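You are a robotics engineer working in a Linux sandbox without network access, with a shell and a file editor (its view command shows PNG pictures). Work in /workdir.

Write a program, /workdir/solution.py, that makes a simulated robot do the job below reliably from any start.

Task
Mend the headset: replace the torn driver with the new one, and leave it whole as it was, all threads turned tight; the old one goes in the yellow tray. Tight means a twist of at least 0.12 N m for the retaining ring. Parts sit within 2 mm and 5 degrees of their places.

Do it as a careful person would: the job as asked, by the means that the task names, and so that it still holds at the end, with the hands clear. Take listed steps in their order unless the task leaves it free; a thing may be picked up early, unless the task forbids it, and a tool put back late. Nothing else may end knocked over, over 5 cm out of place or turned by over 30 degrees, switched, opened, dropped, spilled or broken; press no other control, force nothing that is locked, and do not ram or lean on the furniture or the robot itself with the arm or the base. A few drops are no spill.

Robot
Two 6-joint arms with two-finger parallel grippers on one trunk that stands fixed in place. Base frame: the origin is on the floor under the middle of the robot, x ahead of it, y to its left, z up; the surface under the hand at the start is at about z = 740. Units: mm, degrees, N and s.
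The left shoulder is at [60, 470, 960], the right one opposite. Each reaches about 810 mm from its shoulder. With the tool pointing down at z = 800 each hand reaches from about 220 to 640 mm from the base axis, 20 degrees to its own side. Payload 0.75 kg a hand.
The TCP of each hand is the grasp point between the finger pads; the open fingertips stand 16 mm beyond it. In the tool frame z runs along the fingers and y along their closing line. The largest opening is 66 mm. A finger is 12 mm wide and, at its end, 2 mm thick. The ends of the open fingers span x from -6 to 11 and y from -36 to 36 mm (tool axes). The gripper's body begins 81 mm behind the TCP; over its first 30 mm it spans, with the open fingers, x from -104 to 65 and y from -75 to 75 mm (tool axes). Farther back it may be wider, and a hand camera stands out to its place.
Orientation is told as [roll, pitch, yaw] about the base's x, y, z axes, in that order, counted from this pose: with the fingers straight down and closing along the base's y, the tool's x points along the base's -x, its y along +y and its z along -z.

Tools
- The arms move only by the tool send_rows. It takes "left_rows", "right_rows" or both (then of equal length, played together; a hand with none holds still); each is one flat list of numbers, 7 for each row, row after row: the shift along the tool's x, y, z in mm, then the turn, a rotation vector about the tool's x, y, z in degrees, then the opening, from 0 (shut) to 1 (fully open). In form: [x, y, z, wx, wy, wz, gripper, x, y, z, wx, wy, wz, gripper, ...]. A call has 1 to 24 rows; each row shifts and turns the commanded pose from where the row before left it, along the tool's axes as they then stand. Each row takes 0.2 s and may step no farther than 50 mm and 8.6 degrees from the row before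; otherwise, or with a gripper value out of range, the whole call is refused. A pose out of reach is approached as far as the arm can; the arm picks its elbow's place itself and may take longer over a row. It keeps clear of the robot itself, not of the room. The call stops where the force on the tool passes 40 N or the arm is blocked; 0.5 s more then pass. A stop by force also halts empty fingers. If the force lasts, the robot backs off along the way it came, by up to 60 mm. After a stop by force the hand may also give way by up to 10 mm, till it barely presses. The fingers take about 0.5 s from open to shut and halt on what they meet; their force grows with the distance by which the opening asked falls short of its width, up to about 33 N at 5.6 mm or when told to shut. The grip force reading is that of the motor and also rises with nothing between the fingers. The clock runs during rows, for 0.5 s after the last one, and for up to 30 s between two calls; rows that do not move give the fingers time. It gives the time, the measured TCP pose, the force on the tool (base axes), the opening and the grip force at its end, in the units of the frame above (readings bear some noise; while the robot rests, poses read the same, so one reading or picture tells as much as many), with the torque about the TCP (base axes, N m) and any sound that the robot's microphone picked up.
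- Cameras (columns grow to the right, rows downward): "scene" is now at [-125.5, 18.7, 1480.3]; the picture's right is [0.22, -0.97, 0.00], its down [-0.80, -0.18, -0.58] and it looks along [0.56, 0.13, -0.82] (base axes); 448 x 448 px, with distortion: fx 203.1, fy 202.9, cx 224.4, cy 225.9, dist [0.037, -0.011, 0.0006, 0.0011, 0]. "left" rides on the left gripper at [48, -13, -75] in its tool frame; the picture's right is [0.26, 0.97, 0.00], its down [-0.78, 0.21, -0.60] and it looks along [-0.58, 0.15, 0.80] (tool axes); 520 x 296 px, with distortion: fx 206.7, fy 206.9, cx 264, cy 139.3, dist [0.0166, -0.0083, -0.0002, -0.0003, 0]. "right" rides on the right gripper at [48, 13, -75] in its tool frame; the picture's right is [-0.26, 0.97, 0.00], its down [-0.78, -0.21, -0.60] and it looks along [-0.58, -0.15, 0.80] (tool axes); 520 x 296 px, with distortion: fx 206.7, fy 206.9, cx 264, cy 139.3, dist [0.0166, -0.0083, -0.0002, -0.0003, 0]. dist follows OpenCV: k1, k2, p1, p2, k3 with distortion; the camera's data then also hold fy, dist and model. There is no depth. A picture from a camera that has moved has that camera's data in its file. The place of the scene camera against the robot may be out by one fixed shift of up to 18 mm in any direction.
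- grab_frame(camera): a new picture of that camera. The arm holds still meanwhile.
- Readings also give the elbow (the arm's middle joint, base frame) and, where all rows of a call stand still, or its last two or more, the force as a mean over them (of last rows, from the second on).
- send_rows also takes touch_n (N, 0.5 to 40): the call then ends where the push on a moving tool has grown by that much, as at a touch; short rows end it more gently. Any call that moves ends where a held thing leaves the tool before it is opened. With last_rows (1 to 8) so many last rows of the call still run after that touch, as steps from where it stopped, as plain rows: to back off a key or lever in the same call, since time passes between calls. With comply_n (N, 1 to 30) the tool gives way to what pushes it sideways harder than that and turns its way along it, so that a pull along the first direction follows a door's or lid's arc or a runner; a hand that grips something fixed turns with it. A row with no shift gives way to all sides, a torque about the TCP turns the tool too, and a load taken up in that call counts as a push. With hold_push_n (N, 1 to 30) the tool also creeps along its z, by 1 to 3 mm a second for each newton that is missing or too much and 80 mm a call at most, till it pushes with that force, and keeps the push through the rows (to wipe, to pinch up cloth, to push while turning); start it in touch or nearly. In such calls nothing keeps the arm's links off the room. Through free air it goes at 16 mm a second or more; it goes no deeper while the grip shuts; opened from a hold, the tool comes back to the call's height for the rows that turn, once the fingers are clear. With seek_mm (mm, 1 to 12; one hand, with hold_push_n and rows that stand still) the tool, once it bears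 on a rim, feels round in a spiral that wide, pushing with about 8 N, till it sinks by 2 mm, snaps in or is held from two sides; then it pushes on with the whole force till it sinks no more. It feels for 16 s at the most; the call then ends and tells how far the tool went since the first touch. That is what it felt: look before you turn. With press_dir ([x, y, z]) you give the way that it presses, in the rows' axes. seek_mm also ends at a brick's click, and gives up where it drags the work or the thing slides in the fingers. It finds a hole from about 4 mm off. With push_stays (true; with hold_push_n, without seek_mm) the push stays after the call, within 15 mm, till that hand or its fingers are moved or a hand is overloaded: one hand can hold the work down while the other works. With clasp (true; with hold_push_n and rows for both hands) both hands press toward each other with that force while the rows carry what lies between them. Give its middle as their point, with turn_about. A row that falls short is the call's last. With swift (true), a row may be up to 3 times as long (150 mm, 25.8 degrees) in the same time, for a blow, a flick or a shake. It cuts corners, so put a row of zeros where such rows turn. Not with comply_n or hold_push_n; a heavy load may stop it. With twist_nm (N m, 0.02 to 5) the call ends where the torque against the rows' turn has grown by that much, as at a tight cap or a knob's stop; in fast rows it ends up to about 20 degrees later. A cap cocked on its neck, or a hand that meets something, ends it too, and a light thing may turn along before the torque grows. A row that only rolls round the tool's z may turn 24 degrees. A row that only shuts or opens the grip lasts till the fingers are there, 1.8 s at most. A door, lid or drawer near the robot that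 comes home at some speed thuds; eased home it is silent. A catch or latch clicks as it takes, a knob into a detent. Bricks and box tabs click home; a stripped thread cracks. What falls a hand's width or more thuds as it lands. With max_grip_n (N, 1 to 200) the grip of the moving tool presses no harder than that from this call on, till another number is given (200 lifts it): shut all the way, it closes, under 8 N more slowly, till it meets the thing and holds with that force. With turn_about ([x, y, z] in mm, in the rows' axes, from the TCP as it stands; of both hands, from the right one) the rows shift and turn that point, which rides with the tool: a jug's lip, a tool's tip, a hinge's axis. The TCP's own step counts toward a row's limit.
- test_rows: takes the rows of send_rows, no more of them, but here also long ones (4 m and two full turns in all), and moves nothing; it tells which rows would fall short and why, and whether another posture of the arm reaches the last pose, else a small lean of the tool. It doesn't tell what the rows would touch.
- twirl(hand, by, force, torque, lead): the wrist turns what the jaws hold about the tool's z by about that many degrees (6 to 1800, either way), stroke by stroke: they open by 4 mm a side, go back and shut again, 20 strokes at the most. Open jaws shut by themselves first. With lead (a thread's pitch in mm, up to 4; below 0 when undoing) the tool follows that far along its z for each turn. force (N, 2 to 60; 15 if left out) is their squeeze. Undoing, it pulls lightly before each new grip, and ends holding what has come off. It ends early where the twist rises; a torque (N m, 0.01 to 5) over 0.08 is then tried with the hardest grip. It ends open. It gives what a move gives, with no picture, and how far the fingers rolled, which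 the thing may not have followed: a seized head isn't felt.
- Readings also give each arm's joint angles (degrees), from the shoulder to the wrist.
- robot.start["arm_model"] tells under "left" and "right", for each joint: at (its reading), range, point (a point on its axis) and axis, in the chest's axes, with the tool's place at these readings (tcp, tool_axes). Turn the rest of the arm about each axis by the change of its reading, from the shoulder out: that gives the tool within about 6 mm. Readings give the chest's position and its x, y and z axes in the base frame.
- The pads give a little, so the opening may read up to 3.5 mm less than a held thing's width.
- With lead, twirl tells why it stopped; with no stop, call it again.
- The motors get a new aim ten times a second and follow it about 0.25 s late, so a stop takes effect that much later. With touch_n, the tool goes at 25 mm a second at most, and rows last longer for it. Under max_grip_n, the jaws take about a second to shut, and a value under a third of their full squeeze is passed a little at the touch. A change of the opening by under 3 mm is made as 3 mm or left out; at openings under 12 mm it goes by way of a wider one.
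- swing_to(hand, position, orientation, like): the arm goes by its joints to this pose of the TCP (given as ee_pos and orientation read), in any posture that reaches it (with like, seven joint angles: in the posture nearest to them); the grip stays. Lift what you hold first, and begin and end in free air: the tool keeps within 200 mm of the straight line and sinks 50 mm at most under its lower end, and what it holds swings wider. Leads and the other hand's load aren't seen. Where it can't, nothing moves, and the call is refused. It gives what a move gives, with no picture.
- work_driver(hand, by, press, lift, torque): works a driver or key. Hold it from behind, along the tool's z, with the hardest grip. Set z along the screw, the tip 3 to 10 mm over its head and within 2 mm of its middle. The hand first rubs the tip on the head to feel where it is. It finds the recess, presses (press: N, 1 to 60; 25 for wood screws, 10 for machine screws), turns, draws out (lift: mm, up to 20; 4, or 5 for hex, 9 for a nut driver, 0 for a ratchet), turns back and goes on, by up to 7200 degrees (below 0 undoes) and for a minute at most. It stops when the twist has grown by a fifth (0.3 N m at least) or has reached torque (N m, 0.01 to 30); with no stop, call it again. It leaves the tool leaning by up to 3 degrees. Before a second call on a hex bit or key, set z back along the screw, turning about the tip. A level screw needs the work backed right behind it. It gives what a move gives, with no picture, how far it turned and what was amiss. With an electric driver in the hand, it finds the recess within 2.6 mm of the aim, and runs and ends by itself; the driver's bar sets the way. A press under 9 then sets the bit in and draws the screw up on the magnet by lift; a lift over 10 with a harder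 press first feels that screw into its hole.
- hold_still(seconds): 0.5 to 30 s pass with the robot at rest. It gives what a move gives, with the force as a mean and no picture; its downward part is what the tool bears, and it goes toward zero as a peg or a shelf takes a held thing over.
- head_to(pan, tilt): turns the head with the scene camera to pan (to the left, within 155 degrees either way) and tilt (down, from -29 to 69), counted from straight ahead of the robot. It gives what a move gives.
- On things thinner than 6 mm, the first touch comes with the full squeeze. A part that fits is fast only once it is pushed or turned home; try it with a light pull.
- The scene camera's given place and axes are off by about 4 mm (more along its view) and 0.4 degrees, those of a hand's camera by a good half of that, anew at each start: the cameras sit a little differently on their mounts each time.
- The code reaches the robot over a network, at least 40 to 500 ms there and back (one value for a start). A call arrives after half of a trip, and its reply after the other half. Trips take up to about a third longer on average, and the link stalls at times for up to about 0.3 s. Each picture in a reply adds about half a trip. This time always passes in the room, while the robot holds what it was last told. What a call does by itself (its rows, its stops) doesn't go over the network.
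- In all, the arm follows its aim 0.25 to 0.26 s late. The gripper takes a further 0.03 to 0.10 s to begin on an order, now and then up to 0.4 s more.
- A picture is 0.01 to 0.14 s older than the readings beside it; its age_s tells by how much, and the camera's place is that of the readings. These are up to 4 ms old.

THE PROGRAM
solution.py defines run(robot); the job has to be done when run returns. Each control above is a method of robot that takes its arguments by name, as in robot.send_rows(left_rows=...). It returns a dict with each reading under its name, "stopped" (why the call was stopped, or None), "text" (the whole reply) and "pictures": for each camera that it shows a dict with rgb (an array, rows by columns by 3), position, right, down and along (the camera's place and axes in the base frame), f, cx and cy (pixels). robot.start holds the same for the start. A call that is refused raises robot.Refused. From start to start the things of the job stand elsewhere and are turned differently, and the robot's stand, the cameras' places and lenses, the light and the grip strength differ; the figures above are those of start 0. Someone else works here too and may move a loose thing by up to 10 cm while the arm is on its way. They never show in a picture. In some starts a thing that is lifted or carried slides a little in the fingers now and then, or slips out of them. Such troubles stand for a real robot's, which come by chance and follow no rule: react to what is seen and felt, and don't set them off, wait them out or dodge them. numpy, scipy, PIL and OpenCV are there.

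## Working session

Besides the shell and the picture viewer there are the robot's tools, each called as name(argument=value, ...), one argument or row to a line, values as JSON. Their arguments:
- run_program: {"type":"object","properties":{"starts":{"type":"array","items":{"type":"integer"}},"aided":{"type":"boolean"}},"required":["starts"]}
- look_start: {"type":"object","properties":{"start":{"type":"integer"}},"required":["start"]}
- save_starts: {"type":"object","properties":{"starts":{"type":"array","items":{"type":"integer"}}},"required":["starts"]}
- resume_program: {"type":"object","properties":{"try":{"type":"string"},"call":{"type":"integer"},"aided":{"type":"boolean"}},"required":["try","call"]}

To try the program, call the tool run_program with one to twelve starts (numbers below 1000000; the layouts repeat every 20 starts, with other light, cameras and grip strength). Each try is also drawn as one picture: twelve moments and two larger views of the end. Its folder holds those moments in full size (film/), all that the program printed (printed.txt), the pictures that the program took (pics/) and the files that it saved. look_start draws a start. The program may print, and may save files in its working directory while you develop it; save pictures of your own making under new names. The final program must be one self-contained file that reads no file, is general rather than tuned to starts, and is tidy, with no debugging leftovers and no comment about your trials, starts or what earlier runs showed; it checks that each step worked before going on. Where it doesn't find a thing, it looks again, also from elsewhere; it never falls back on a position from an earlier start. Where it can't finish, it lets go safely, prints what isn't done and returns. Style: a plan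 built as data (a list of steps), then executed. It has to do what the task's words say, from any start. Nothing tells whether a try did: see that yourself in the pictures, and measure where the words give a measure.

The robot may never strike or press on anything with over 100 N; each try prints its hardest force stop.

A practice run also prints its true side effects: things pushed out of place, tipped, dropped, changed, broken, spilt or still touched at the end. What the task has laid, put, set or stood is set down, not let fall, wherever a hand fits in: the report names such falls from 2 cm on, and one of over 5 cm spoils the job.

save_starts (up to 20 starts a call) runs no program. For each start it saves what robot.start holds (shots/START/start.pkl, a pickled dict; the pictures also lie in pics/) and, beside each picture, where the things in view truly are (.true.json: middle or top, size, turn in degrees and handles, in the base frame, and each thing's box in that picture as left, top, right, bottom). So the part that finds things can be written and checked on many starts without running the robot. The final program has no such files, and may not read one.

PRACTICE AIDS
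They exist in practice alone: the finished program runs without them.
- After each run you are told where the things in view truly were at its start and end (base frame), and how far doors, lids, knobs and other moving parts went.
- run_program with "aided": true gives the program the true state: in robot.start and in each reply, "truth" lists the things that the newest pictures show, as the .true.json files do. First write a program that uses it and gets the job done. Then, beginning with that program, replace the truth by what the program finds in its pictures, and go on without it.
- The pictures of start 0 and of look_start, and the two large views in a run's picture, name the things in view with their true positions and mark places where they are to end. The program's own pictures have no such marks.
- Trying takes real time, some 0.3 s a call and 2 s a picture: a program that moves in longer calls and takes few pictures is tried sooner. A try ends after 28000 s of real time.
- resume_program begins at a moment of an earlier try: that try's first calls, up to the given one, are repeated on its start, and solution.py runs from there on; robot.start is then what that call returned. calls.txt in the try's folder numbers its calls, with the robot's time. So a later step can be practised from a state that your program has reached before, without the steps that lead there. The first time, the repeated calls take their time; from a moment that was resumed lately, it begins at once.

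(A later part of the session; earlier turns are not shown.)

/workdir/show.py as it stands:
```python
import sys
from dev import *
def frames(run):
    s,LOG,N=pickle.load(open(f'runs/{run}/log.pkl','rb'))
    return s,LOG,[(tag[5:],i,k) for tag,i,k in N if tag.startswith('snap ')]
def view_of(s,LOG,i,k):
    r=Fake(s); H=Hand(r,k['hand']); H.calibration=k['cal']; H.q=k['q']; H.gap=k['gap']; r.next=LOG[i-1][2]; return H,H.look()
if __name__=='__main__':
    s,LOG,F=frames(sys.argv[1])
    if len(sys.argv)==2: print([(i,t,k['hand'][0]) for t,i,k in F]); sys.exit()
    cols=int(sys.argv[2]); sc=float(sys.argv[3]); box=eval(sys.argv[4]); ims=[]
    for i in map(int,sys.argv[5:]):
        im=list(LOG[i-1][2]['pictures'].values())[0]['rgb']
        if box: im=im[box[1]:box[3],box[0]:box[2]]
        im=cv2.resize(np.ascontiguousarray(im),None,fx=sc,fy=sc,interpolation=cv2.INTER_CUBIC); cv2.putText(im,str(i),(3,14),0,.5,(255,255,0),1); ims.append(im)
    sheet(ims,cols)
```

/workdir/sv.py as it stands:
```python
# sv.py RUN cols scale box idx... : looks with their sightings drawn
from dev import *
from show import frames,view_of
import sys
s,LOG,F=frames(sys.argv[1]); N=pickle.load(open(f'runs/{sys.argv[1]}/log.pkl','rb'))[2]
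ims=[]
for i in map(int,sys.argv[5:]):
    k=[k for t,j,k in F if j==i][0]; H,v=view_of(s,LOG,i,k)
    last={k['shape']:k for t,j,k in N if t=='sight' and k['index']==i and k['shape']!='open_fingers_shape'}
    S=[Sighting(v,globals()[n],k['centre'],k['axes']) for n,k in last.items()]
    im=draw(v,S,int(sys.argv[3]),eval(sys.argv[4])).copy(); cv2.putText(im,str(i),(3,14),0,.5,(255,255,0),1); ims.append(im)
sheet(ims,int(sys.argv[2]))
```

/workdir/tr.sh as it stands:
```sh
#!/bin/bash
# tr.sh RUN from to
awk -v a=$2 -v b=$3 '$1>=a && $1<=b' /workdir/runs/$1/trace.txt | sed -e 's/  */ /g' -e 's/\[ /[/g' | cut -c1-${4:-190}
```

run_program(
  starts=[26,27,28,30,31,32,33,35,36,37,38,39],
  aided=true,
)

```text
start 26: the program ran to its end; ended at 41 s after 19 calls; force stops 0; side effects: none; picture: runs/016_start26/film.png
truly, at the start (base frame, mm): studio headset middle [456.0, 142.0, 753.0], turned -99.0 degrees; new driver middle [474.0, 327.0, 754.0], turned -148.0 degrees; good driver middle [380.0, 92.0, 767.0], turned -99.0 degrees; retaining ring middle [399.0, 214.0, 771.0], turned -99.0 degrees; ear pad middle [399.0, 214.0, 777.0], turned -99.0 degrees; retaining ring middle [380.0, 92.0, 771.0], turned -99.0 degrees; ear pad middle [380.0, 92.0, 777.0], turned -99.0 degrees; torn driver middle [399.0, 214.0, 767.0], turned -99.0 degrees; scrap top [489.0, -134.0, 744.0], turned -81.0 degrees; yellow tray middle [489.0, -134.0, 754.0], turned -81.0 degrees; blue spares tray middle [501.0, 366.0, 745.0], turned -81.0 degrees
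truly, at the end (base frame, mm): studio headset middle [456.0, 142.0, 753.0], turned -99.0 degrees; new driver middle [474.0, 327.0, 754.0], turned -148.0 degrees; good driver middle [380.0, 92.0, 767.0], turned -99.0 degrees; retaining ring middle [399.0, 214.0, 771.0], turned -99.0 degrees; ear pad middle [399.0, 214.0, 777.0], turned -99.0 degrees; retaining ring middle [380.0, 92.0, 771.0], turned -99.0 degrees; ear pad middle [380.0, 92.0, 777.0], turned -99.0 degrees; torn driver middle [399.0, 214.0, 767.0], turned -99.0 degrees; scrap top [489.0, -134.0, 744.0], turned -81.0 degrees; orange plug middle [351.0, -521.0, 746.0], turned 0.0 degrees; orange plug middle [391.0, -521.0, 746.0], turned 0.0 degrees; blue spares tray middle [501.0, 366.0, 745.0], turned -81.0 degrees; red plug middle [425.0, -521.0, 746.0], turned 0.0 degrees; red plug middle [465.0, -521.0, 746.0], turned 0.0 degrees; yellow plug middle [499.0, -521.0, 746.0], turned 0.0 degrees; yellow tray middle [489.0, -134.0, 754.0], turned -81.0 degrees
1 done: find the headset and the trays
10 done: calibrate the working arm
18 trouble (calibrate the helping arm): the headset is not where it was
18 trouble (calibrate the helping arm): the right arm cannot reach [377. 238. 900.]
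18 trouble (calibrate the helping arm): the right arm cannot reach [377. 238. 900.]
18 trouble (calibrate the helping arm): the right arm cannot reach [377. 238. 900.]
18 trouble (calibrate the helping arm): the right arm cannot reach [377. 238. 900.]
19 done: take the hands away
19 not done: calibrate the helping arm; pull off the ear pad; unscrew the retaining ring; take out the torn driver; put the torn driver in the yellow tray; seat the new driver; screw the retaining ring tight; press the ear pad on

start 27: the program ran to its end; ended at 391 s after 316 calls; force stops 0; side effects: none; picture: runs/016_start27/film.png
truly, at the start (base frame, mm): studio headset middle [505.0, 54.0, 753.0], turned -103.0 degrees; new driver middle [470.0, 306.0, 754.0], turned 8.0 degrees; good driver middle [426.0, 9.0, 767.0], turned -103.0 degrees; retaining ring middle [454.0, 130.0, 771.0], turned -103.0 degrees; ear pad middle [454.0, 130.0, 777.0], turned -103.0 degrees; retaining ring middle [426.0, 9.0, 771.0], turned -103.0 degrees; ear pad middle [426.0, 9.0, 777.0], turned -103.0 degrees; torn driver middle [454.0, 130.0, 767.0], turned -103.0 degrees; scrap top [502.0, -183.0, 744.0], turned -67.0 degrees; yellow tray middle [502.0, -183.0, 754.0], turned -67.0 degrees; blue spares tray middle [446.0, 296.0, 745.0], turned -96.0 degrees
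truly, at the end (base frame, mm): studio headset middle [505.0, 55.0, 753.0], turned -104.0 degrees; new driver middle [455.0, 131.0, 767.0], turned -73.0 degrees; good driver middle [426.0, 10.0, 767.0], turned -104.0 degrees; retaining ring middle [455.0, 131.0, 771.0], turned 114.0 degrees; ear pad middle [455.0, 131.0, 777.0], turned -103.0 degrees; retaining ring middle [426.0, 10.0, 771.0], turned -104.0 degrees; ear pad middle [426.0, 10.0, 777.0], turned -104.0 degrees; torn driver middle [499.0, -181.0, 752.0], turned -79.0 degrees; scrap top [501.0, -183.0, 744.0], turned -66.0 degrees; blue spares tray middle [446.0, 296.0, 745.0], turned -96.0 degrees; orange plug middle [351.0, -571.0, 746.0], turned 0.0 degrees; orange plug middle [391.0, -571.0, 746.0], turned 0.0 degrees; yellow tray middle [501.0, -183.0, 754.0], turned -66.0 degrees; yellow plug middle [499.0, -571.0, 746.0], turned 0.0 degrees; yellow plug middle [539.0, -571.0, 746.0], turned 0.0 degrees; blue plug middle [573.0, -571.0, 746.0], turned 0.0 degrees
4 done: find the headset and the trays
13 done: calibrate the working arm
20 trouble (calibrate the helping arm): the headset is not where it was
28 done: calibrate the helping arm
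56 done: pull off the ear pad
98 done: unscrew the retaining ring
129 done: take out the torn driver
154 done: put the torn driver in the yellow tray
219 done: seat the new driver
267 done: screw the retaining ring tight
312 done: press the ear pad on
316 done: take the hands away
316 the headset is mended

start 28: the program ran to its end; ended at 343 s after 295 calls; force stops 0; side effects: none; picture: runs/016_start28/film.png
truly, at the start (base frame, mm): studio headset middle [425.0, 93.0, 753.0], turned -88.0 degrees; new driver middle [442.0, 293.0, 754.0], turned -37.0 degrees; good driver middle [360.0, 29.0, 767.0], turned -88.0 degrees; retaining ring middle [356.0, 153.0, 771.0], turned -88.0 degrees; ear pad middle [356.0, 153.0, 777.0], turned -88.0 degrees; retaining ring middle [360.0, 29.0, 771.0], turned -88.0 degrees; ear pad middle [360.0, 29.0, 777.0], turned -88.0 degrees; torn driver middle [356.0, 153.0, 767.0], turned -88.0 degrees; scrap top [440.0, -179.0, 744.0], turned -83.0 degrees; blue spares tray middle [412.0, 294.0, 745.0], turned -100.0 degrees; yellow tray middle [440.0, -179.0, 754.0], turned -83.0 degrees; headset leaflet middle [722.0, 44.0, 873.0], turned -80.0 degrees
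truly, at the end (base frame, mm): studio headset middle [424.0, 93.0, 753.0], turned -88.0 degrees; new driver middle [355.0, 154.0, 767.0], turned -164.0 degrees; good driver middle [359.0, 29.0, 767.0], turned -88.0 degrees; retaining ring middle [355.0, 153.0, 771.0], turned 44.0 degrees; ear pad middle [355.0, 153.0, 777.0], turned -91.0 degrees; retaining ring middle [359.0, 29.0, 771.0], turned -88.0 degrees; ear pad middle [359.0, 29.0, 777.0], turned -88.0 degrees; torn driver middle [437.0, -180.0, 752.0], turned -83.0 degrees; scrap top [440.0, -179.0, 744.0], turned -83.0 degrees; blue spares tray middle [412.0, 294.0, 745.0], turned -100.0 degrees; yellow tray middle [440.0, -179.0, 754.0], turned -83.0 degrees; orange plug middle [301.0, -571.0, 746.0], turned 0.0 degrees; orange plug middle [341.0, -571.0, 746.0], turned 0.0 degrees; red plug middle [375.0, -571.0, 746.0], turned 0.0 degrees; red plug middle [415.0, -571.0, 746.0], turned 0.0 degrees; yellow plug middle [449.0, -571.0, 746.0], turned 0.0 degrees
1 done: find the headset and the trays
10 done: calibrate the working arm
18 done: calibrate the helping arm
43 done: pull off the ear pad
80 done: unscrew the retaining ring
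109 done: take out the torn driver
139 done: put the torn driver in the yellow tray
189 done: seat the new driver
256 done: screw the retaining ring tight
291 done: press the ear pad on
295 done: take the hands away
295 the headset is mended

start 30: the program ran to its end; ended at 394 s after 291 calls; force stops 0; side effects: none; picture: runs/016_start30/film.png
truly, at the start (base frame, mm): studio headset middle [418.0, 27.0, 753.0], turned -100.0 degrees; new driver middle [469.0, 289.0, 754.0], turned 86.0 degrees; good driver middle [342.0, -23.0, 767.0], turned -100.0 degrees; retaining ring middle [363.0, 100.0, 771.0], turned -100.0 degrees; ear pad middle [363.0, 100.0, 777.0], turned -100.0 degrees; retaining ring middle [342.0, -23.0, 771.0], turned -100.0 degrees; ear pad middle [342.0, -23.0, 777.0], turned -100.0 degrees; torn driver middle [363.0, 100.0, 767.0], turned -100.0 degrees; scrap top [396.0, -208.0, 744.0], turned -90.0 degrees; yellow tray middle [396.0, -208.0, 754.0], turned -90.0 degrees; blue spares tray middle [455.0, 266.0, 745.0], turned -117.0 degrees; headset leaflet middle [690.0, 67.0, 873.0], turned -81.0 degrees
truly, at the end (base frame, mm): studio headset middle [417.0, 27.0, 753.0], turned -99.0 degrees; new driver middle [361.0, 99.0, 767.0], turned 6.0 degrees; good driver middle [341.0, -23.0, 767.0], turned -99.0 degrees; retaining ring middle [361.0, 99.0, 771.0], turned 119.0 degrees; ear pad middle [361.0, 99.0, 777.0], turned -100.0 degrees; retaining ring middle [341.0, -23.0, 771.0], turned -99.0 degrees; ear pad middle [341.0, -23.0, 777.0], turned -99.0 degrees; torn driver middle [395.0, -205.0, 752.0], turned -99.0 degrees; scrap top [396.0, -207.0, 744.0], turned -90.0 degrees; yellow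 tray middle [396.0, -207.0, 754.0], turned -90.0 degrees; blue spares tray middle [455.0, 266.0, 745.0], turned -117.0 degrees; orange plug middle [301.0, -621.0, 746.0], turned 0.0 degrees; orange plug middle [341.0, -621.0, 746.0], turned 0.0 degrees; red plug middle [375.0, -621.0, 746.0], turned 0.0 degrees; red plug middle [415.0, -621.0, 746.0], turned 0.0 degrees; yellow plug middle [449.0, -621.0, 746.0], turned 0.0 degrees
1 done: find the headset and the trays
10 done: calibrate the working arm
18 done: calibrate the helping arm
45 done: pull off the ear pad
87 done: unscrew the retaining ring
114 done: take out the torn driver
145 done: put the torn driver in the yellow tray
187 done: seat the new driver
242 done: screw the retaining ring tight
287 done: press the ear pad on
291 done: take the hands away
291 the headset is mended

start 31: the program ran to its end; ended at 337 s after 292 calls; force stops 0; side effects: none; picture: runs/016_start31/film.png
truly, at the start (base frame, mm): studio headset middle [389.0, 116.0, 753.0], turned -80.0 degrees; new driver middle [449.0, 377.0, 754.0], turned 78.0 degrees; good driver middle [334.0, 43.0, 767.0], turned -80.0 degrees; retaining ring middle [313.0, 166.0, 771.0], turned -80.0 degrees; ear pad middle [313.0, 166.0, 777.0], turned -80.0 degrees; retaining ring middle [334.0, 43.0, 771.0], turned -80.0 degrees; ear pad middle [334.0, 43.0, 777.0], turned -80.0 degrees; torn driver middle [313.0, 166.0, 767.0], turned -80.0 degrees; scrap top [428.0, -121.0, 744.0], turned -125.0 degrees; yellow tray middle [428.0, -121.0, 754.0], turned -125.0 degrees; blue spares tray middle [472.0, 348.0, 745.0], turned -101.0 degrees
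truly, at the end (base frame, mm): studio headset middle [389.0, 117.0, 753.0], turned -80.0 degrees; new driver middle [313.0, 167.0, 767.0], turned -2.0 degrees; good driver middle [334.0, 44.0, 767.0], turned -80.0 degrees; retaining ring middle [313.0, 167.0, 771.0], turned 136.0 degrees; ear pad middle [313.0, 167.0, 777.0], turned -84.0 degrees; retaining ring middle [334.0, 44.0, 771.0], turned -80.0 degrees; ear pad middle [334.0, 44.0, 777.0], turned -80.0 degrees; torn driver middle [425.0, -119.0, 752.0], turned -115.0 degrees; scrap top [429.0, -120.0, 744.0], turned -125.0 degrees; orange plug middle [301.0, -521.0, 746.0], turned 0.0 degrees; orange plug middle [341.0, -521.0, 746.0], turned 0.0 degrees; blue spares tray middle [472.0, 348.0, 745.0], turned -101.0 degrees; red plug middle [375.0, -521.0, 746.0], turned 0.0 degrees; red plug middle [415.0, -521.0, 746.0], turned 0.0 degrees; yellow plug middle [449.0, -521.0, 746.0], turned 0.0 degrees; yellow tray middle [429.0, -120.0, 754.0], turned -125.0 degrees
1 done: find the headset and the trays
10 done: calibrate the working arm
18 done: calibrate the helping arm
49 done: pull off the ear pad
97 done: unscrew the retaining ring
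133 done: take out the torn driver
156 done: put the torn driver in the yellow tray
200 done: seat the new driver
247 done: screw the retaining ring tight
288 done: press the ear pad on
292 done: take the hands away
292 the headset is mended

start 32: the program ran to its end; ended at 89 s after 55 calls; force stops 0; side effects: none; picture: runs/016_start32/film.png
truly, at the start (base frame, mm): studio headset middle [475.0, 87.0, 753.0], turned -79.0 degrees; new driver middle [456.0, 345.0, 754.0], turned 39.0 degrees; good driver middle [422.0, 14.0, 767.0], turned -79.0 degrees; retaining ring middle [398.0, 135.0, 771.0], turned -79.0 degrees; ear pad middle [398.0, 135.0, 777.0], turned -79.0 degrees; retaining ring middle [422.0, 14.0, 771.0], turned -79.0 degrees; ear pad middle [422.0, 14.0, 777.0], turned -79.0 degrees; torn driver middle [398.0, 135.0, 767.0], turned -79.0 degrees; scrap top [445.0, -167.0, 744.0], turned -121.0 degrees; yellow tray middle [445.0, -167.0, 754.0], turned -121.0 degrees; blue spares tray middle [477.0, 306.0, 745.0], turned -86.0 degrees
truly, at the end (base frame, mm): studio headset middle [475.0, 87.0, 753.0], turned -79.0 degrees; new driver middle [456.0, 345.0, 754.0], turned 39.0 degrees; good driver middle [422.0, 14.0, 767.0], turned -79.0 degrees; retaining ring middle [398.0, 135.0, 771.0], turned -79.0 degrees; ear pad middle [398.0, 135.0, 777.0], turned -79.0 degrees; retaining ring middle [422.0, 14.0, 771.0], turned -79.0 degrees; ear pad middle [422.0, 14.0, 777.0], turned -79.0 degrees; torn driver middle [398.0, 135.0, 767.0], turned -79.0 degrees; scrap top [445.0, -167.0, 744.0], turned -121.0 degrees; blue spares tray middle [477.0, 306.0, 745.0], turned -86.0 degrees; orange plug middle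 [351.0, -571.0, 746.0], turned 0.0 degrees; yellow tray middle [445.0, -167.0, 754.0], turned -121.0 degrees; orange plug middle [391.0, -571.0, 746.0], turned 0.0 degrees; red plug middle [425.0, -571.0, 746.0], turned 0.0 degrees; red plug middle [465.0, -571.0, 746.0], turned 0.0 degrees; yellow plug middle [499.0, -571.0, 746.0], turned 0.0 degrees
1 done: find the headset and the trays
10 done: calibrate the working arm
20 trouble (calibrate the helping arm): the headset is not where it was
30 trouble (calibrate the helping arm): the headset is not where it was
38 trouble (calibrate the helping arm): the headset is not where it was
48 trouble (calibrate the helping arm): the headset is not where it was
54 trouble (calibrate the helping arm): the headset is not where it was
55 done: take the hands away
55 not done: calibrate the helping arm; pull off the ear pad; unscrew the retaining ring; take out the torn driver; put the torn driver in the yellow tray; seat the new driver; screw the retaining ring tight; press the ear pad on

start 33: the program ran to its end; ended at 374 s after 299 calls; force stops 0; side effects: none; picture: runs/016_start33/film.png
truly, at the start (base frame, mm): studio headset middle [426.0, 77.0, 753.0], turned -84.0 degrees; new driver middle [481.0, 341.0, 754.0], turned -178.0 degrees; good driver middle [365.0, 9.0, 767.0], turned -84.0 degrees; retaining ring middle [353.0, 133.0, 771.0], turned -84.0 degrees; ear pad middle [353.0, 133.0, 777.0], turned -84.0 degrees; retaining ring middle [365.0, 9.0, 771.0], turned -84.0 degrees; ear pad middle [365.0, 9.0, 777.0], turned -84.0 degrees; torn driver middle [353.0, 133.0, 767.0], turned -84.0 degrees; scrap top [485.0, -167.0, 744.0], turned -95.0 degrees; yellow tray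 middle [485.0, -167.0, 754.0], turned -95.0 degrees; blue spares tray middle [512.0, 313.0, 745.0], turned -75.0 degrees
truly, at the end (base frame, mm): studio headset middle [425.0, 77.0, 753.0], turned -84.0 degrees; new driver middle [352.0, 132.0, 767.0], turned 101.0 degrees; good driver middle [364.0, 8.0, 767.0], turned -84.0 degrees; retaining ring middle [352.0, 131.0, 771.0], turned 134.0 degrees; ear pad middle [352.0, 131.0, 777.0], turned -84.0 degrees; retaining ring middle [364.0, 8.0, 771.0], turned -84.0 degrees; ear pad middle [364.0, 8.0, 777.0], turned -84.0 degrees; torn driver middle [482.0, -167.0, 752.0], turned -88.0 degrees; scrap top [485.0, -167.0, 744.0], turned -95.0 degrees; blue spares tray middle [512.0, 313.0, 745.0], turned -75.0 degrees; orange plug middle [351.0, -571.0, 746.0], turned 0.0 degrees; orange plug middle [391.0, -571.0, 746.0], turned 0.0 degrees; red plug middle [425.0, -571.0, 746.0], turned 0.0 degrees; yellow tray middle [485.0, -167.0, 754.0], turned -95.0 degrees; yellow plug middle [499.0, -571.0, 746.0], turned 0.0 degrees; yellow plug middle [539.0, -571.0, 746.0], turned 0.0 degrees
1 done: find the headset and the trays
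10 done: calibrate the working arm
18 done: calibrate the helping arm
47 done: pull off the ear pad
91 done: unscrew the retaining ring
121 done: take out the torn driver
144 done: put the torn driver in the yellow tray
183 done: seat the new driver
248 done: screw the retaining ring tight
295 done: press the ear pad on
299 done: take the hands away
299 the headset is mended

start 35: the program ran to its end; ended at 419 s after 332 calls; force stops 0; side effects: none; picture: runs/016_start35/film.png
truly, at the start (base frame, mm): studio headset middle [412.0, 112.0, 753.0], turned -105.0 degrees; new driver middle [445.0, 333.0, 754.0], turned 5.0 degrees; good driver middle [331.0, 69.0, 767.0], turned -105.0 degrees; retaining ring middle [363.0, 189.0, 771.0], turned -105.0 degrees; ear pad middle [363.0, 189.0, 777.0], turned -105.0 degrees; retaining ring middle [331.0, 69.0, 771.0], turned -105.0 degrees; ear pad middle [331.0, 69.0, 777.0], turned -105.0 degrees; torn driver middle [363.0, 189.0, 767.0], turned -105.0 degrees; scrap top [478.0, -130.0, 744.0], turned -75.0 degrees; blue spares tray middle [430.0, 364.0, 745.0], turned -56.0 degrees; yellow tray middle [478.0, -130.0, 754.0], turned -75.0 degrees; headset leaflet middle [702.0, 104.0, 873.0], turned -97.0 degrees
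truly, at the end (base frame, mm): studio headset middle [411.0, 112.0, 753.0], turned -104.0 degrees; new driver middle [361.0, 189.0, 767.0], turned -162.0 degrees; good driver middle [331.0, 69.0, 767.0], turned -104.0 degrees; retaining ring middle [361.0, 189.0, 771.0], turned 13.0 degrees; ear pad middle [361.0, 189.0, 777.0], turned -110.0 degrees; retaining ring middle [331.0, 69.0, 771.0], turned -104.0 degrees; ear pad middle [331.0, 69.0, 777.0], turned -104.0 degrees; torn driver middle [477.0, -130.0, 752.0], turned -85.0 degrees; scrap top [478.0, -130.0, 744.0], turned -75.0 degrees; blue spares tray middle [430.0, 364.0, 745.0], turned -56.0 degrees; orange plug middle [301.0, -521.0, 746.0], turned 0.0 degrees; orange plug middle [341.0, -521.0, 746.0], turned 0.0 degrees; red plug middle [375.0, -521.0, 746.0], turned 0.0 degrees; red plug middle [415.0, -521.0, 746.0], turned 0.0 degrees; yellow plug middle [449.0, -521.0, 746.0], turned 0.0 degrees; yellow plug middle [489.0, -521.0, 746.0], turned 0.0 degrees
1 done: find the headset and the trays
10 done: calibrate the working arm
18 done: calibrate the helping arm
50 done: pull off the ear pad
101 done: unscrew the retaining ring
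132 done: take out the torn driver
164 done: put the torn driver in the yellow tray
211 done: seat the new driver
274 done: screw the retaining ring tight
328 done: press the ear pad on
332 done: take the hands away
332 the headset is mended

start 36: the program ran to its end; ended at 397 s after 327 calls; force stops 0; side effects: none; picture: runs/016_start36/film.png
truly, at the start (base frame, mm): studio headset middle [420.0, 104.0, 753.0], turned -78.0 degrees; new driver middle [411.0, 359.0, 754.0], turned -172.0 degrees; good driver middle [367.0, 29.0, 767.0], turned -78.0 degrees; retaining ring middle [342.0, 151.0, 771.0], turned -78.0 degrees; ear pad middle [342.0, 151.0, 777.0], turned -78.0 degrees; retaining ring middle [367.0, 29.0, 771.0], turned -78.0 degrees; ear pad middle [367.0, 29.0, 777.0], turned -78.0 degrees; torn driver middle [342.0, 151.0, 767.0], turned -78.0 degrees; scrap top [478.0, -126.0, 744.0], turned -72.0 degrees; blue spares tray middle [410.0, 390.0, 745.0], turned -115.0 degrees; yellow tray middle [478.0, -126.0, 754.0], turned -72.0 degrees; headset leaflet middle [758.0, 107.0, 873.0], turned -107.0 degrees
truly, at the end (base frame, mm): studio headset middle [419.0, 105.0, 753.0], turned -78.0 degrees; new driver middle [341.0, 151.0, 767.0], turned 97.0 degrees; good driver middle [367.0, 31.0, 767.0], turned -78.0 degrees; retaining ring middle [341.0, 152.0, 771.0], turned 48.0 degrees; ear pad middle [341.0, 152.0, 777.0], turned -81.0 degrees; retaining ring middle [367.0, 30.0, 771.0], turned -78.0 degrees; ear pad middle [367.0, 30.0, 777.0], turned -78.0 degrees; torn driver middle [478.0, -128.0, 752.0], turned -61.0 degrees; scrap top [479.0, -126.0, 744.0], turned -72.0 degrees; blue spares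 tray middle [410.0, 390.0, 745.0], turned -115.0 degrees; orange plug middle [301.0, -521.0, 746.0], turned 0.0 degrees; orange plug middle [341.0, -521.0, 746.0], turned 0.0 degrees; red plug middle [375.0, -521.0, 746.0], turned 0.0 degrees; red plug middle [415.0, -521.0, 746.0], turned 0.0 degrees; yellow plug middle [449.0, -521.0, 746.0], turned 0.0 degrees; yellow plug middle [489.0, -521.0, 746.0], turned 0.0 degrees
1 done: find the headset and the trays
10 done: calibrate the working arm
18 done: calibrate the helping arm
48 done: pull off the ear pad
90 done: unscrew the retaining ring
118 done: take out the torn driver
153 done: put the torn driver in the yellow tray
204 done: seat the new driver
266 done: screw the retaining ring tight
323 done: press the ear pad on
327 done: take the hands away
327 the headset is mended

start 37: the program ran to its end; ended at 351 s after 297 calls; force stops 0; side effects: none; picture: runs/016_start37/film.png
truly, at the start (base frame, mm): studio headset middle [440.0, 66.0, 753.0], turned -78.0 degrees; new driver middle [511.0, 251.0, 754.0], turned 169.0 degrees; good driver middle [387.0, -9.0, 767.0], turned -78.0 degrees; retaining ring middle [361.0, 112.0, 771.0], turned -78.0 degrees; ear pad middle [361.0, 112.0, 777.0], turned -78.0 degrees; retaining ring middle [387.0, -9.0, 771.0], turned -78.0 degrees; ear pad middle [387.0, -9.0, 777.0], turned -78.0 degrees; torn driver middle [361.0, 112.0, 767.0], turned -78.0 degrees; scrap top [522.0, -200.0, 744.0], turned -66.0 degrees; blue spares tray middle [484.0, 286.0, 745.0], turned -76.0 degrees; yellow tray middle [522.0, -200.0, 754.0], turned -66.0 degrees
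truly, at the end (base frame, mm): studio headset middle [438.0, 65.0, 753.0], turned -77.0 degrees; new driver middle [359.0, 112.0, 767.0], turned 93.0 degrees; good driver middle [387.0, -10.0, 767.0], turned -77.0 degrees; retaining ring middle [359.0, 111.0, 771.0], turned 139.0 degrees; ear pad middle [359.0, 111.0, 777.0], turned -80.0 degrees; retaining ring middle [387.0, -10.0, 771.0], turned -77.0 degrees; ear pad middle [387.0, -10.0, 777.0], turned -77.0 degrees; torn driver middle [520.0, -201.0, 752.0], turned -54.0 degrees; scrap top [523.0, -200.0, 744.0], turned -66.0 degrees; blue spares tray middle [484.0, 286.0, 745.0], turned -76.0 degrees; orange plug middle [351.0, -571.0, 746.0], turned 0.0 degrees; orange plug middle [391.0, -571.0, 746.0], turned 0.0 degrees; red plug middle [425.0, -571.0, 746.0], turned 0.0 degrees; yellow tray middle [523.0, -200.0, 754.0], turned -66.0 degrees; red plug middle [465.0, -571.0, 746.0], turned 0.0 degrees; yellow plug middle [539.0, -571.0, 746.0], turned 0.0 degrees
1 done: find the headset and the trays
10 done: calibrate the working arm
18 done: calibrate the helping arm
45 done: pull off the ear pad
86 done: unscrew the retaining ring
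116 done: take out the torn driver
142 done: put the torn driver in the yellow tray
188 done: seat the new driver
245 done: screw the retaining ring tight
293 done: press the ear pad on
297 done: take the hands away
297 the headset is mended

start 38: the program ran to its end; ended at 423 s after 325 calls; force stops 0; side effects: none; picture: runs/016_start38/film.png
truly, at the start (base frame, mm): studio headset middle [396.0, 124.0, 753.0], turned -104.0 degrees; new driver middle [404.0, 320.0, 754.0], turned 62.0 degrees; good driver middle [316.0, 79.0, 767.0], turned -104.0 degrees; retaining ring middle [346.0, 200.0, 771.0], turned -104.0 degrees; ear pad middle [346.0, 200.0, 777.0], turned -104.0 degrees; retaining ring middle [316.0, 79.0, 771.0], turned -104.0 degrees; ear pad middle [316.0, 79.0, 777.0], turned -104.0 degrees; torn driver middle [346.0, 200.0, 767.0], turned -104.0 degrees; scrap top [398.0, -133.0, 744.0], turned -123.0 degrees; yellow tray middle [398.0, -133.0, 754.0], turned -123.0 degrees; blue spares tray middle [400.0, 367.0, 745.0], turned -104.0 degrees; headset leaflet middle [725.0, 133.0, 873.0], turned -96.0 degrees
truly, at the end (base frame, mm): studio headset middle [395.0, 127.0, 753.0], turned -103.0 degrees; new driver middle [344.0, 202.0, 767.0], turned -18.0 degrees; good driver middle [316.0, 81.0, 767.0], turned -103.0 degrees; retaining ring middle [343.0, 202.0, 771.0], turned 113.0 degrees; ear pad middle [343.0, 202.0, 777.0], turned -112.0 degrees; retaining ring middle [316.0, 81.0, 771.0], turned -103.0 degrees; ear pad middle [316.0, 81.0, 777.0], turned -103.0 degrees; torn driver middle [397.0, -131.0, 752.0], turned -138.0 degrees; scrap top [398.0, -134.0, 744.0], turned -123.0 degrees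; blue spares tray middle [400.0, 367.0, 745.0], turned -104.0 degrees; orange plug middle [301.0, -521.0, 746.0], turned 0.0 degrees; orange plug middle [341.0, -521.0, 746.0], turned 0.0 degrees; red plug middle [375.0, -521.0, 746.0], turned 0.0 degrees; yellow tray middle [398.0, -134.0, 754.0], turned -123.0 degrees; yellow plug middle [449.0, -521.0, 746.0], turned 0.0 degrees; yellow plug middle [489.0, -521.0, 746.0], turned 0.0 degrees
1 done: find the headset and the trays
10 done: calibrate the working arm
18 done: calibrate the helping arm
51 done: pull off the ear pad
99 done: unscrew the retaining ring
133 done: take out the torn driver
158 done: put the torn driver in the yellow tray
206 done: seat the new driver
262 done: screw the retaining ring tight
321 done: press the ear pad on
325 done: take the hands away
325 the headset is mended

start 39: the program ran to its end; ended at 440 s after 342 calls; force stops 0; side effects: none; picture: runs/016_start39/film.png
truly, at the start (base frame, mm): studio headset middle [404.0, 65.0, 753.0], turned -99.0 degrees; new driver middle [350.0, 330.0, 754.0], turned -53.0 degrees; good driver middle [329.0, 13.0, 767.0], turned -99.0 degrees; retaining ring middle [347.0, 136.0, 771.0], turned -99.0 degrees; ear pad middle [347.0, 136.0, 777.0], turned -99.0 degrees; retaining ring middle [329.0, 13.0, 771.0], turned -99.0 degrees; ear pad middle [329.0, 13.0, 777.0], turned -99.0 degrees; torn driver middle [347.0, 136.0, 767.0], turned -99.0 degrees; scrap top [413.0, -169.0, 744.0], turned -75.0 degrees; blue spares tray middle [374.0, 295.0, 745.0], turned -82.0 degrees; yellow tray middle [413.0, -169.0, 754.0], turned -75.0 degrees; headset leaflet middle [657.0, 108.0, 873.0], turned -87.0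 degrees
truly, at the end (base frame, mm): studio headset middle [402.0, 64.0, 753.0], turned -98.0 degrees; new driver middle [344.0, 134.0, 767.0], turned -134.0 degrees; good driver middle [327.0, 12.0, 767.0], turned -98.0 degrees; retaining ring middle [344.0, 135.0, 771.0], turned 102.0 degrees; ear pad middle [344.0, 135.0, 777.0], turned -100.0 degrees; retaining ring middle [327.0, 12.0, 771.0], turned -98.0 degrees; ear pad middle [327.0, 12.0, 777.0], turned -98.0 degrees; torn driver middle [415.0, -167.0, 752.0], turned 0.0 degrees; scrap top [414.0, -169.0, 744.0], turned -75.0 degrees; blue spares tray middle [374.0, 295.0, 745.0], turned -82.0 degrees; orange plug middle [291.0, -571.0, 746.0], turned 0.0 degrees; yellow tray middle [414.0, -169.0, 754.0], turned -75.0 degrees; orange plug middle [251.0, -571.0, 746.0], turned 0.0 degrees; red plug middle [325.0, -571.0, 746.0], turned 0.0 degrees; red plug middle [365.0, -571.0, 746.0], turned 0.0 degrees; yellow plug middle [399.0, -571.0, 746.0], turned 0.0 degrees
1 done: find the headset and the trays
10 done: calibrate the working arm
18 done: calibrate the helping arm
52 done: pull off the ear pad
96 done: unscrew the retaining ring
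122 done: take out the torn driver
140 trouble (put the torn driver in the yellow tray): the torn driver slipped out of the fingers
172 done: put the torn driver in the yellow tray
223 done: seat the new driver
288 done: screw the retaining ring tight
338 done: press the ear pad on
342 done: take the hands away
342 the headset is mended
```

```bash
cd /workdir && ./tr.sh 016_start26 10 18 170 | grep -v "  move"; ./tr.sh 016_start32 10 30 170| grep -v "  move" | cut -c1-150; python3 sv.py 016_start32 2 1 None 12 14 16 18
```

```text
10 move l to [280. 350. 930.] err [0.1 -0.6 1.1]
10 done: calibrate the working arm
11 move r to [337. 128. 900.] err [-4.1 -1.5 -1.2]
12 look r [333.3 126.1 898.8] new[474,327,754]/-148/0 reta[399,214,771]/-99/0 ear[399,214,777]/-99/0 torn[399,214,767]/-99/0
12 sight open_fingers 54 0.79 [0.03 -2.15 2.13] [-0.1 0.1]
12 sight headset 201 1.0 [381.87 144.25 767.13] [1.5 4.2]
12 cal [0.44 -0.3 -0.16 -3.66 -0.06 -1.93 0.07 2.05 -2.05 0.06 -0.04 -0.17 -0.05 0.11 0.28] (array([397.24, 142.16, -12.18]), np.float64(0.1307111220617388))
13 move r to [384. 82. 838.] err [2.6 -1.4 0.1]
14 look r [386.8 80.1 838.1] new[474,327,754]/-148/0 reta[399,214,771]/-99/0 ear[399,214,777]/-99/0 torn[399,214,767]/-99/0
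14 sight open_fingers 63 0.93 [0.02 -0.02 0.11] [-0. 0.]
14 sight headset 186 0.98 [401.62 145.15 782.07] [-0.1 -0.2]
14 cal [-0.02 0.24 -0.26 -3.67 -1.1 -5.65 -0.15 2.11 -2.18 0.09 0.09 -0.17 -0.04 -0.02 1.6 ] (array([404.71, 145.43, -9.25]), np.float64(4.59740615846758))
15 move r to [395. 84. 838.] err [0. 0.2 -5.8]
16 look r [394.8 84.4 832.2] new[474,327,754]/-148/0 reta[399,214,771]/-99/0 ear[399,214,777]/-99/0 torn[399,214,767]/-99/0
16 sight open_fingers 55 0.81 [-0.06 -0.1 0.13] [-0. 0.1]
16 sight headset 189 0.84 [404.87 145.88 778.73] [-0.2 -1.7]
16 cal [-0.09 0.36 -0.49 -2.86 -0.45 -6.49 0.13 1.71 -2.22 -0.13 -0.05 -0.27 0.02 0. 1.64] (array([400.52, 145.37, -8.47]), np.float64(8.665004444181722))
17 move r to [295. 145. 955.] err [-2.3 -1. 1.1]
18 look r [292.4 144.4 956.1] new[474,327,754]/-148/0 reta[399,214,771]/-99/0 ear[399,214,777]/-99/0 torn[399,214,767]/-99/0
18 trouble (calibrate the helping arm): the headset is not where it was
18 trouble (calibrate the helping arm): the right arm cannot reach [377. 238. 900.]
18 trouble (calibrate the helping arm): the right arm cannot reach [377. 238. 900.]
18 trouble (calibrate the helping arm): the right arm cannot reach [377. 238. 900.]
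18 trouble (calibrate the helping arm): the right arm cannot reach [377. 238. 900.]
10 move l to [280. 350. 930.] err [1.8 -0.1 -0.5]
10 done: calibrate the working arm
11 move r to [365. 51. 900.] err [-3.4 -1.5 -0.8]
12 look r [361.3 49.3 899.2] new[456,345,754]/39/0 reta[398,135,771]/-79/0 ear[398,135,777]/-79/0 torn[398,135,767]/-79/0
12 sight open_fingers 58 0.85 [4.73 -2.12 -2.13] [0.2 -0. ]
12 sight headset 184 0.97 [402.56 78.84 779.5 ] [1.1 -2.4]
12 cal [-0.13 -0.27 -0.03 1.41 2.45 0.57 -4.69 2.01 2.08 -0.12 -0.02 0.06 0.05 0.07 0.49] (array([395.6, 73.3, 11.1]), np.float64(0.17971749566575584)
13 move r to [408. 12. 838.] err [1.6 -1.8 0.5]
14 look r [409.2 10.7 838.5] new[456,345,754]/39/0 reta[398,135,771]/-79/0 ear[398,135,777]/-79/0 torn[398,135,767]/-79/0
14 sight open_fingers 68 1.0 [0.09 0.01 -0.14] [0.1 -0. ]
14 sight headset 140 0.99 [398.37 74.95 780.57] [0. 0.3]
14 cal [-0.03 -0.05 -0.11 0.74 1.86 -1.08 -4.73 1.96 2.14 -0.16 -0.03 0.08 -0.02 -0.01 0.64] (array([399.13, 75.52, 12.82]), np.float64(2.246195870584
15 move r to [413. 15. 838.] err [1. 2.7 3.3]
16 look r [413.9 17.8 841.3] new[456,345,754]/39/0 reta[398,135,771]/-79/0 ear[398,135,777]/-79/0 torn[398,135,767]/-79/0
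16 sight open_fingers 50 0.74 [-0.11 0.03 0.43] [0. 0.]
16 sight headset 152 0.95 [399.44 75.87 778.27] [0.1 -0.7]
16 cal [-0.02 -0.04 -0.1 0.81 2.07 -1.27 -4.64 1.71 1.97 -0.31 -0.05 0.03 0.01 0. 0.7 ] (array([397.98, 75.13, 13.02]), np.float64(2.688418933070088))
17 move r to [412. 15. 838.] err [0.4 1.9 -2.5]
18 look r [412.4 16.6 835.5] new[456,345,754]/39/0 reta[398,135,771]/-79/0 ear[398,135,777]/-79/0 torn[398,135,767]/-79/0
18 sight open_fingers 66 0.97 [0.06 0. -0.15] [0. -0.]
18 sight headset 122 1.0 [399.88 77.41 781.3 ] [-0.8 0.2]
18 cal [0.02 1.68 -3.58 0.74 3.53 -1.03 -4.72 1.92 2.13 -0.18 -0.09 0.09 -0.02 -0.02 -0.09] (array([400.81, 78.68, 12.77]), np.float64(8.6453760022604
19 move r to [288. 75. 955.] err [-3.5 0.9 -0.2]
20 look r [284.4 76. 954.8] new[456,345,754]/39/0 reta[398,135,771]/-79/0 ear[398,135,777]/-79/0 torn[398,135,767]/-79/0
20 trouble (calibrate the helping arm): the headset is not where it was
21 move r to [364. 46. 900.] err [1.3 -2.9 -0.3]
22 look r [365.2 43.4 899.7] new[456,345,754]/39/0 reta[398,135,771]/-79/0 ear[398,135,777]/-79/0 torn[398,135,767]/-79/0
22 sight open_fingers 65 0.96 [4.79 -2.11 -2.24] [0.2 0. ]
22 sight headset 187 0.96 [403.29 79.31 780.22] [1.1 -2. ]
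22 cal [0.02 -0.2 0.01 1.1 2.2 -0.08 -4.75 1.99 2.19 -0.12 -0.02 0.08 0.02 0.03 0.39] (array([396.6 , 75.06, 11.92]), np.float64(0.13544348809805967))
23 move r to [409. 14. 838.] err [1.7 -1.7 -0.2]
24 look r [411.1 12.7 837.8] new[456,345,754]/39/0 reta[398,135,771]/-79/0 ear[398,135,777]/-79/0 torn[398,135,767]/-79/0
24 sight open_fingers 68 1.0 [0.03 -0.01 -0.02] [0.1 -0. ]
24 sight headset 139 1.0 [397.73 75.88 779.76] [0. 0.1]
24 cal [0.01 0.01 -0.12 0.71 1.84 -0.71 -4.77 1.96 2.18 -0.16 -0.01 0.09 -0.02 -0. 0.87] (array([399.34, 75.93, 12.44]), np.float64(1.5212886432381736
25 move r to [413. 15. 838.] err [-1.5 1.4 -2.1]
26 look r [411.2 16.8 835.9] new[456,345,754]/39/0 reta[398,135,771]/-79/0 ear[398,135,777]/-79/0 torn[398,135,767]/-79/0
26 sight open_fingers 53 0.78 [-0.06 -0.03 0.19] [0. -0.]
26 sight headset 159 0.95 [399.86 76.35 778.24] [0.1 -0.9]
26 cal [-0.01 -0.12 0.25 0.77 1.9 -0.88 -4.65 1.62 2.07 -0.37 -0.07 0.02 0.01 0.01 1.31] (array([398.36, 75.02, 12.65]), np.float64(2.055886971492317)
27 move r to [412. 15. 838.] err [-0.6 0.9 -4.2]
28 look r [411.3 15.4 833.8] new[456,345,754]/39/0 reta[398,135,771]/-79/0 ear[398,135,777]/-79/0 torn[398,135,767]/-79/0
28 sight open_fingers 65 0.96 [0.03 0.02 -0.07] [0. -0.]
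28 sight headset 124 1.0 [398.84 74.98 774.07] [-1.4 0.7]
28 cal [-0.01 -0.15 0.13 0.73 2.02 -1.06 -4.74 1.62 2.07 -0.35 -0.02 0.03 -0. 0. 0.8 ] (array([398.44, 74.99, 12.84]), np.float64(6.3216450809636795))
29 move r to [288. 75. 955.] err [-3.1 1.8 -1.4]
30 look r [285.2 76.8 953.6] new[456,345,754]/39/0 reta[398,135,771]/-79/0 ear[398,135,777]/-79/0 torn[398,135,767]/-79/0
30 trouble (calibrate the helping arm): the headset is not where it was
```

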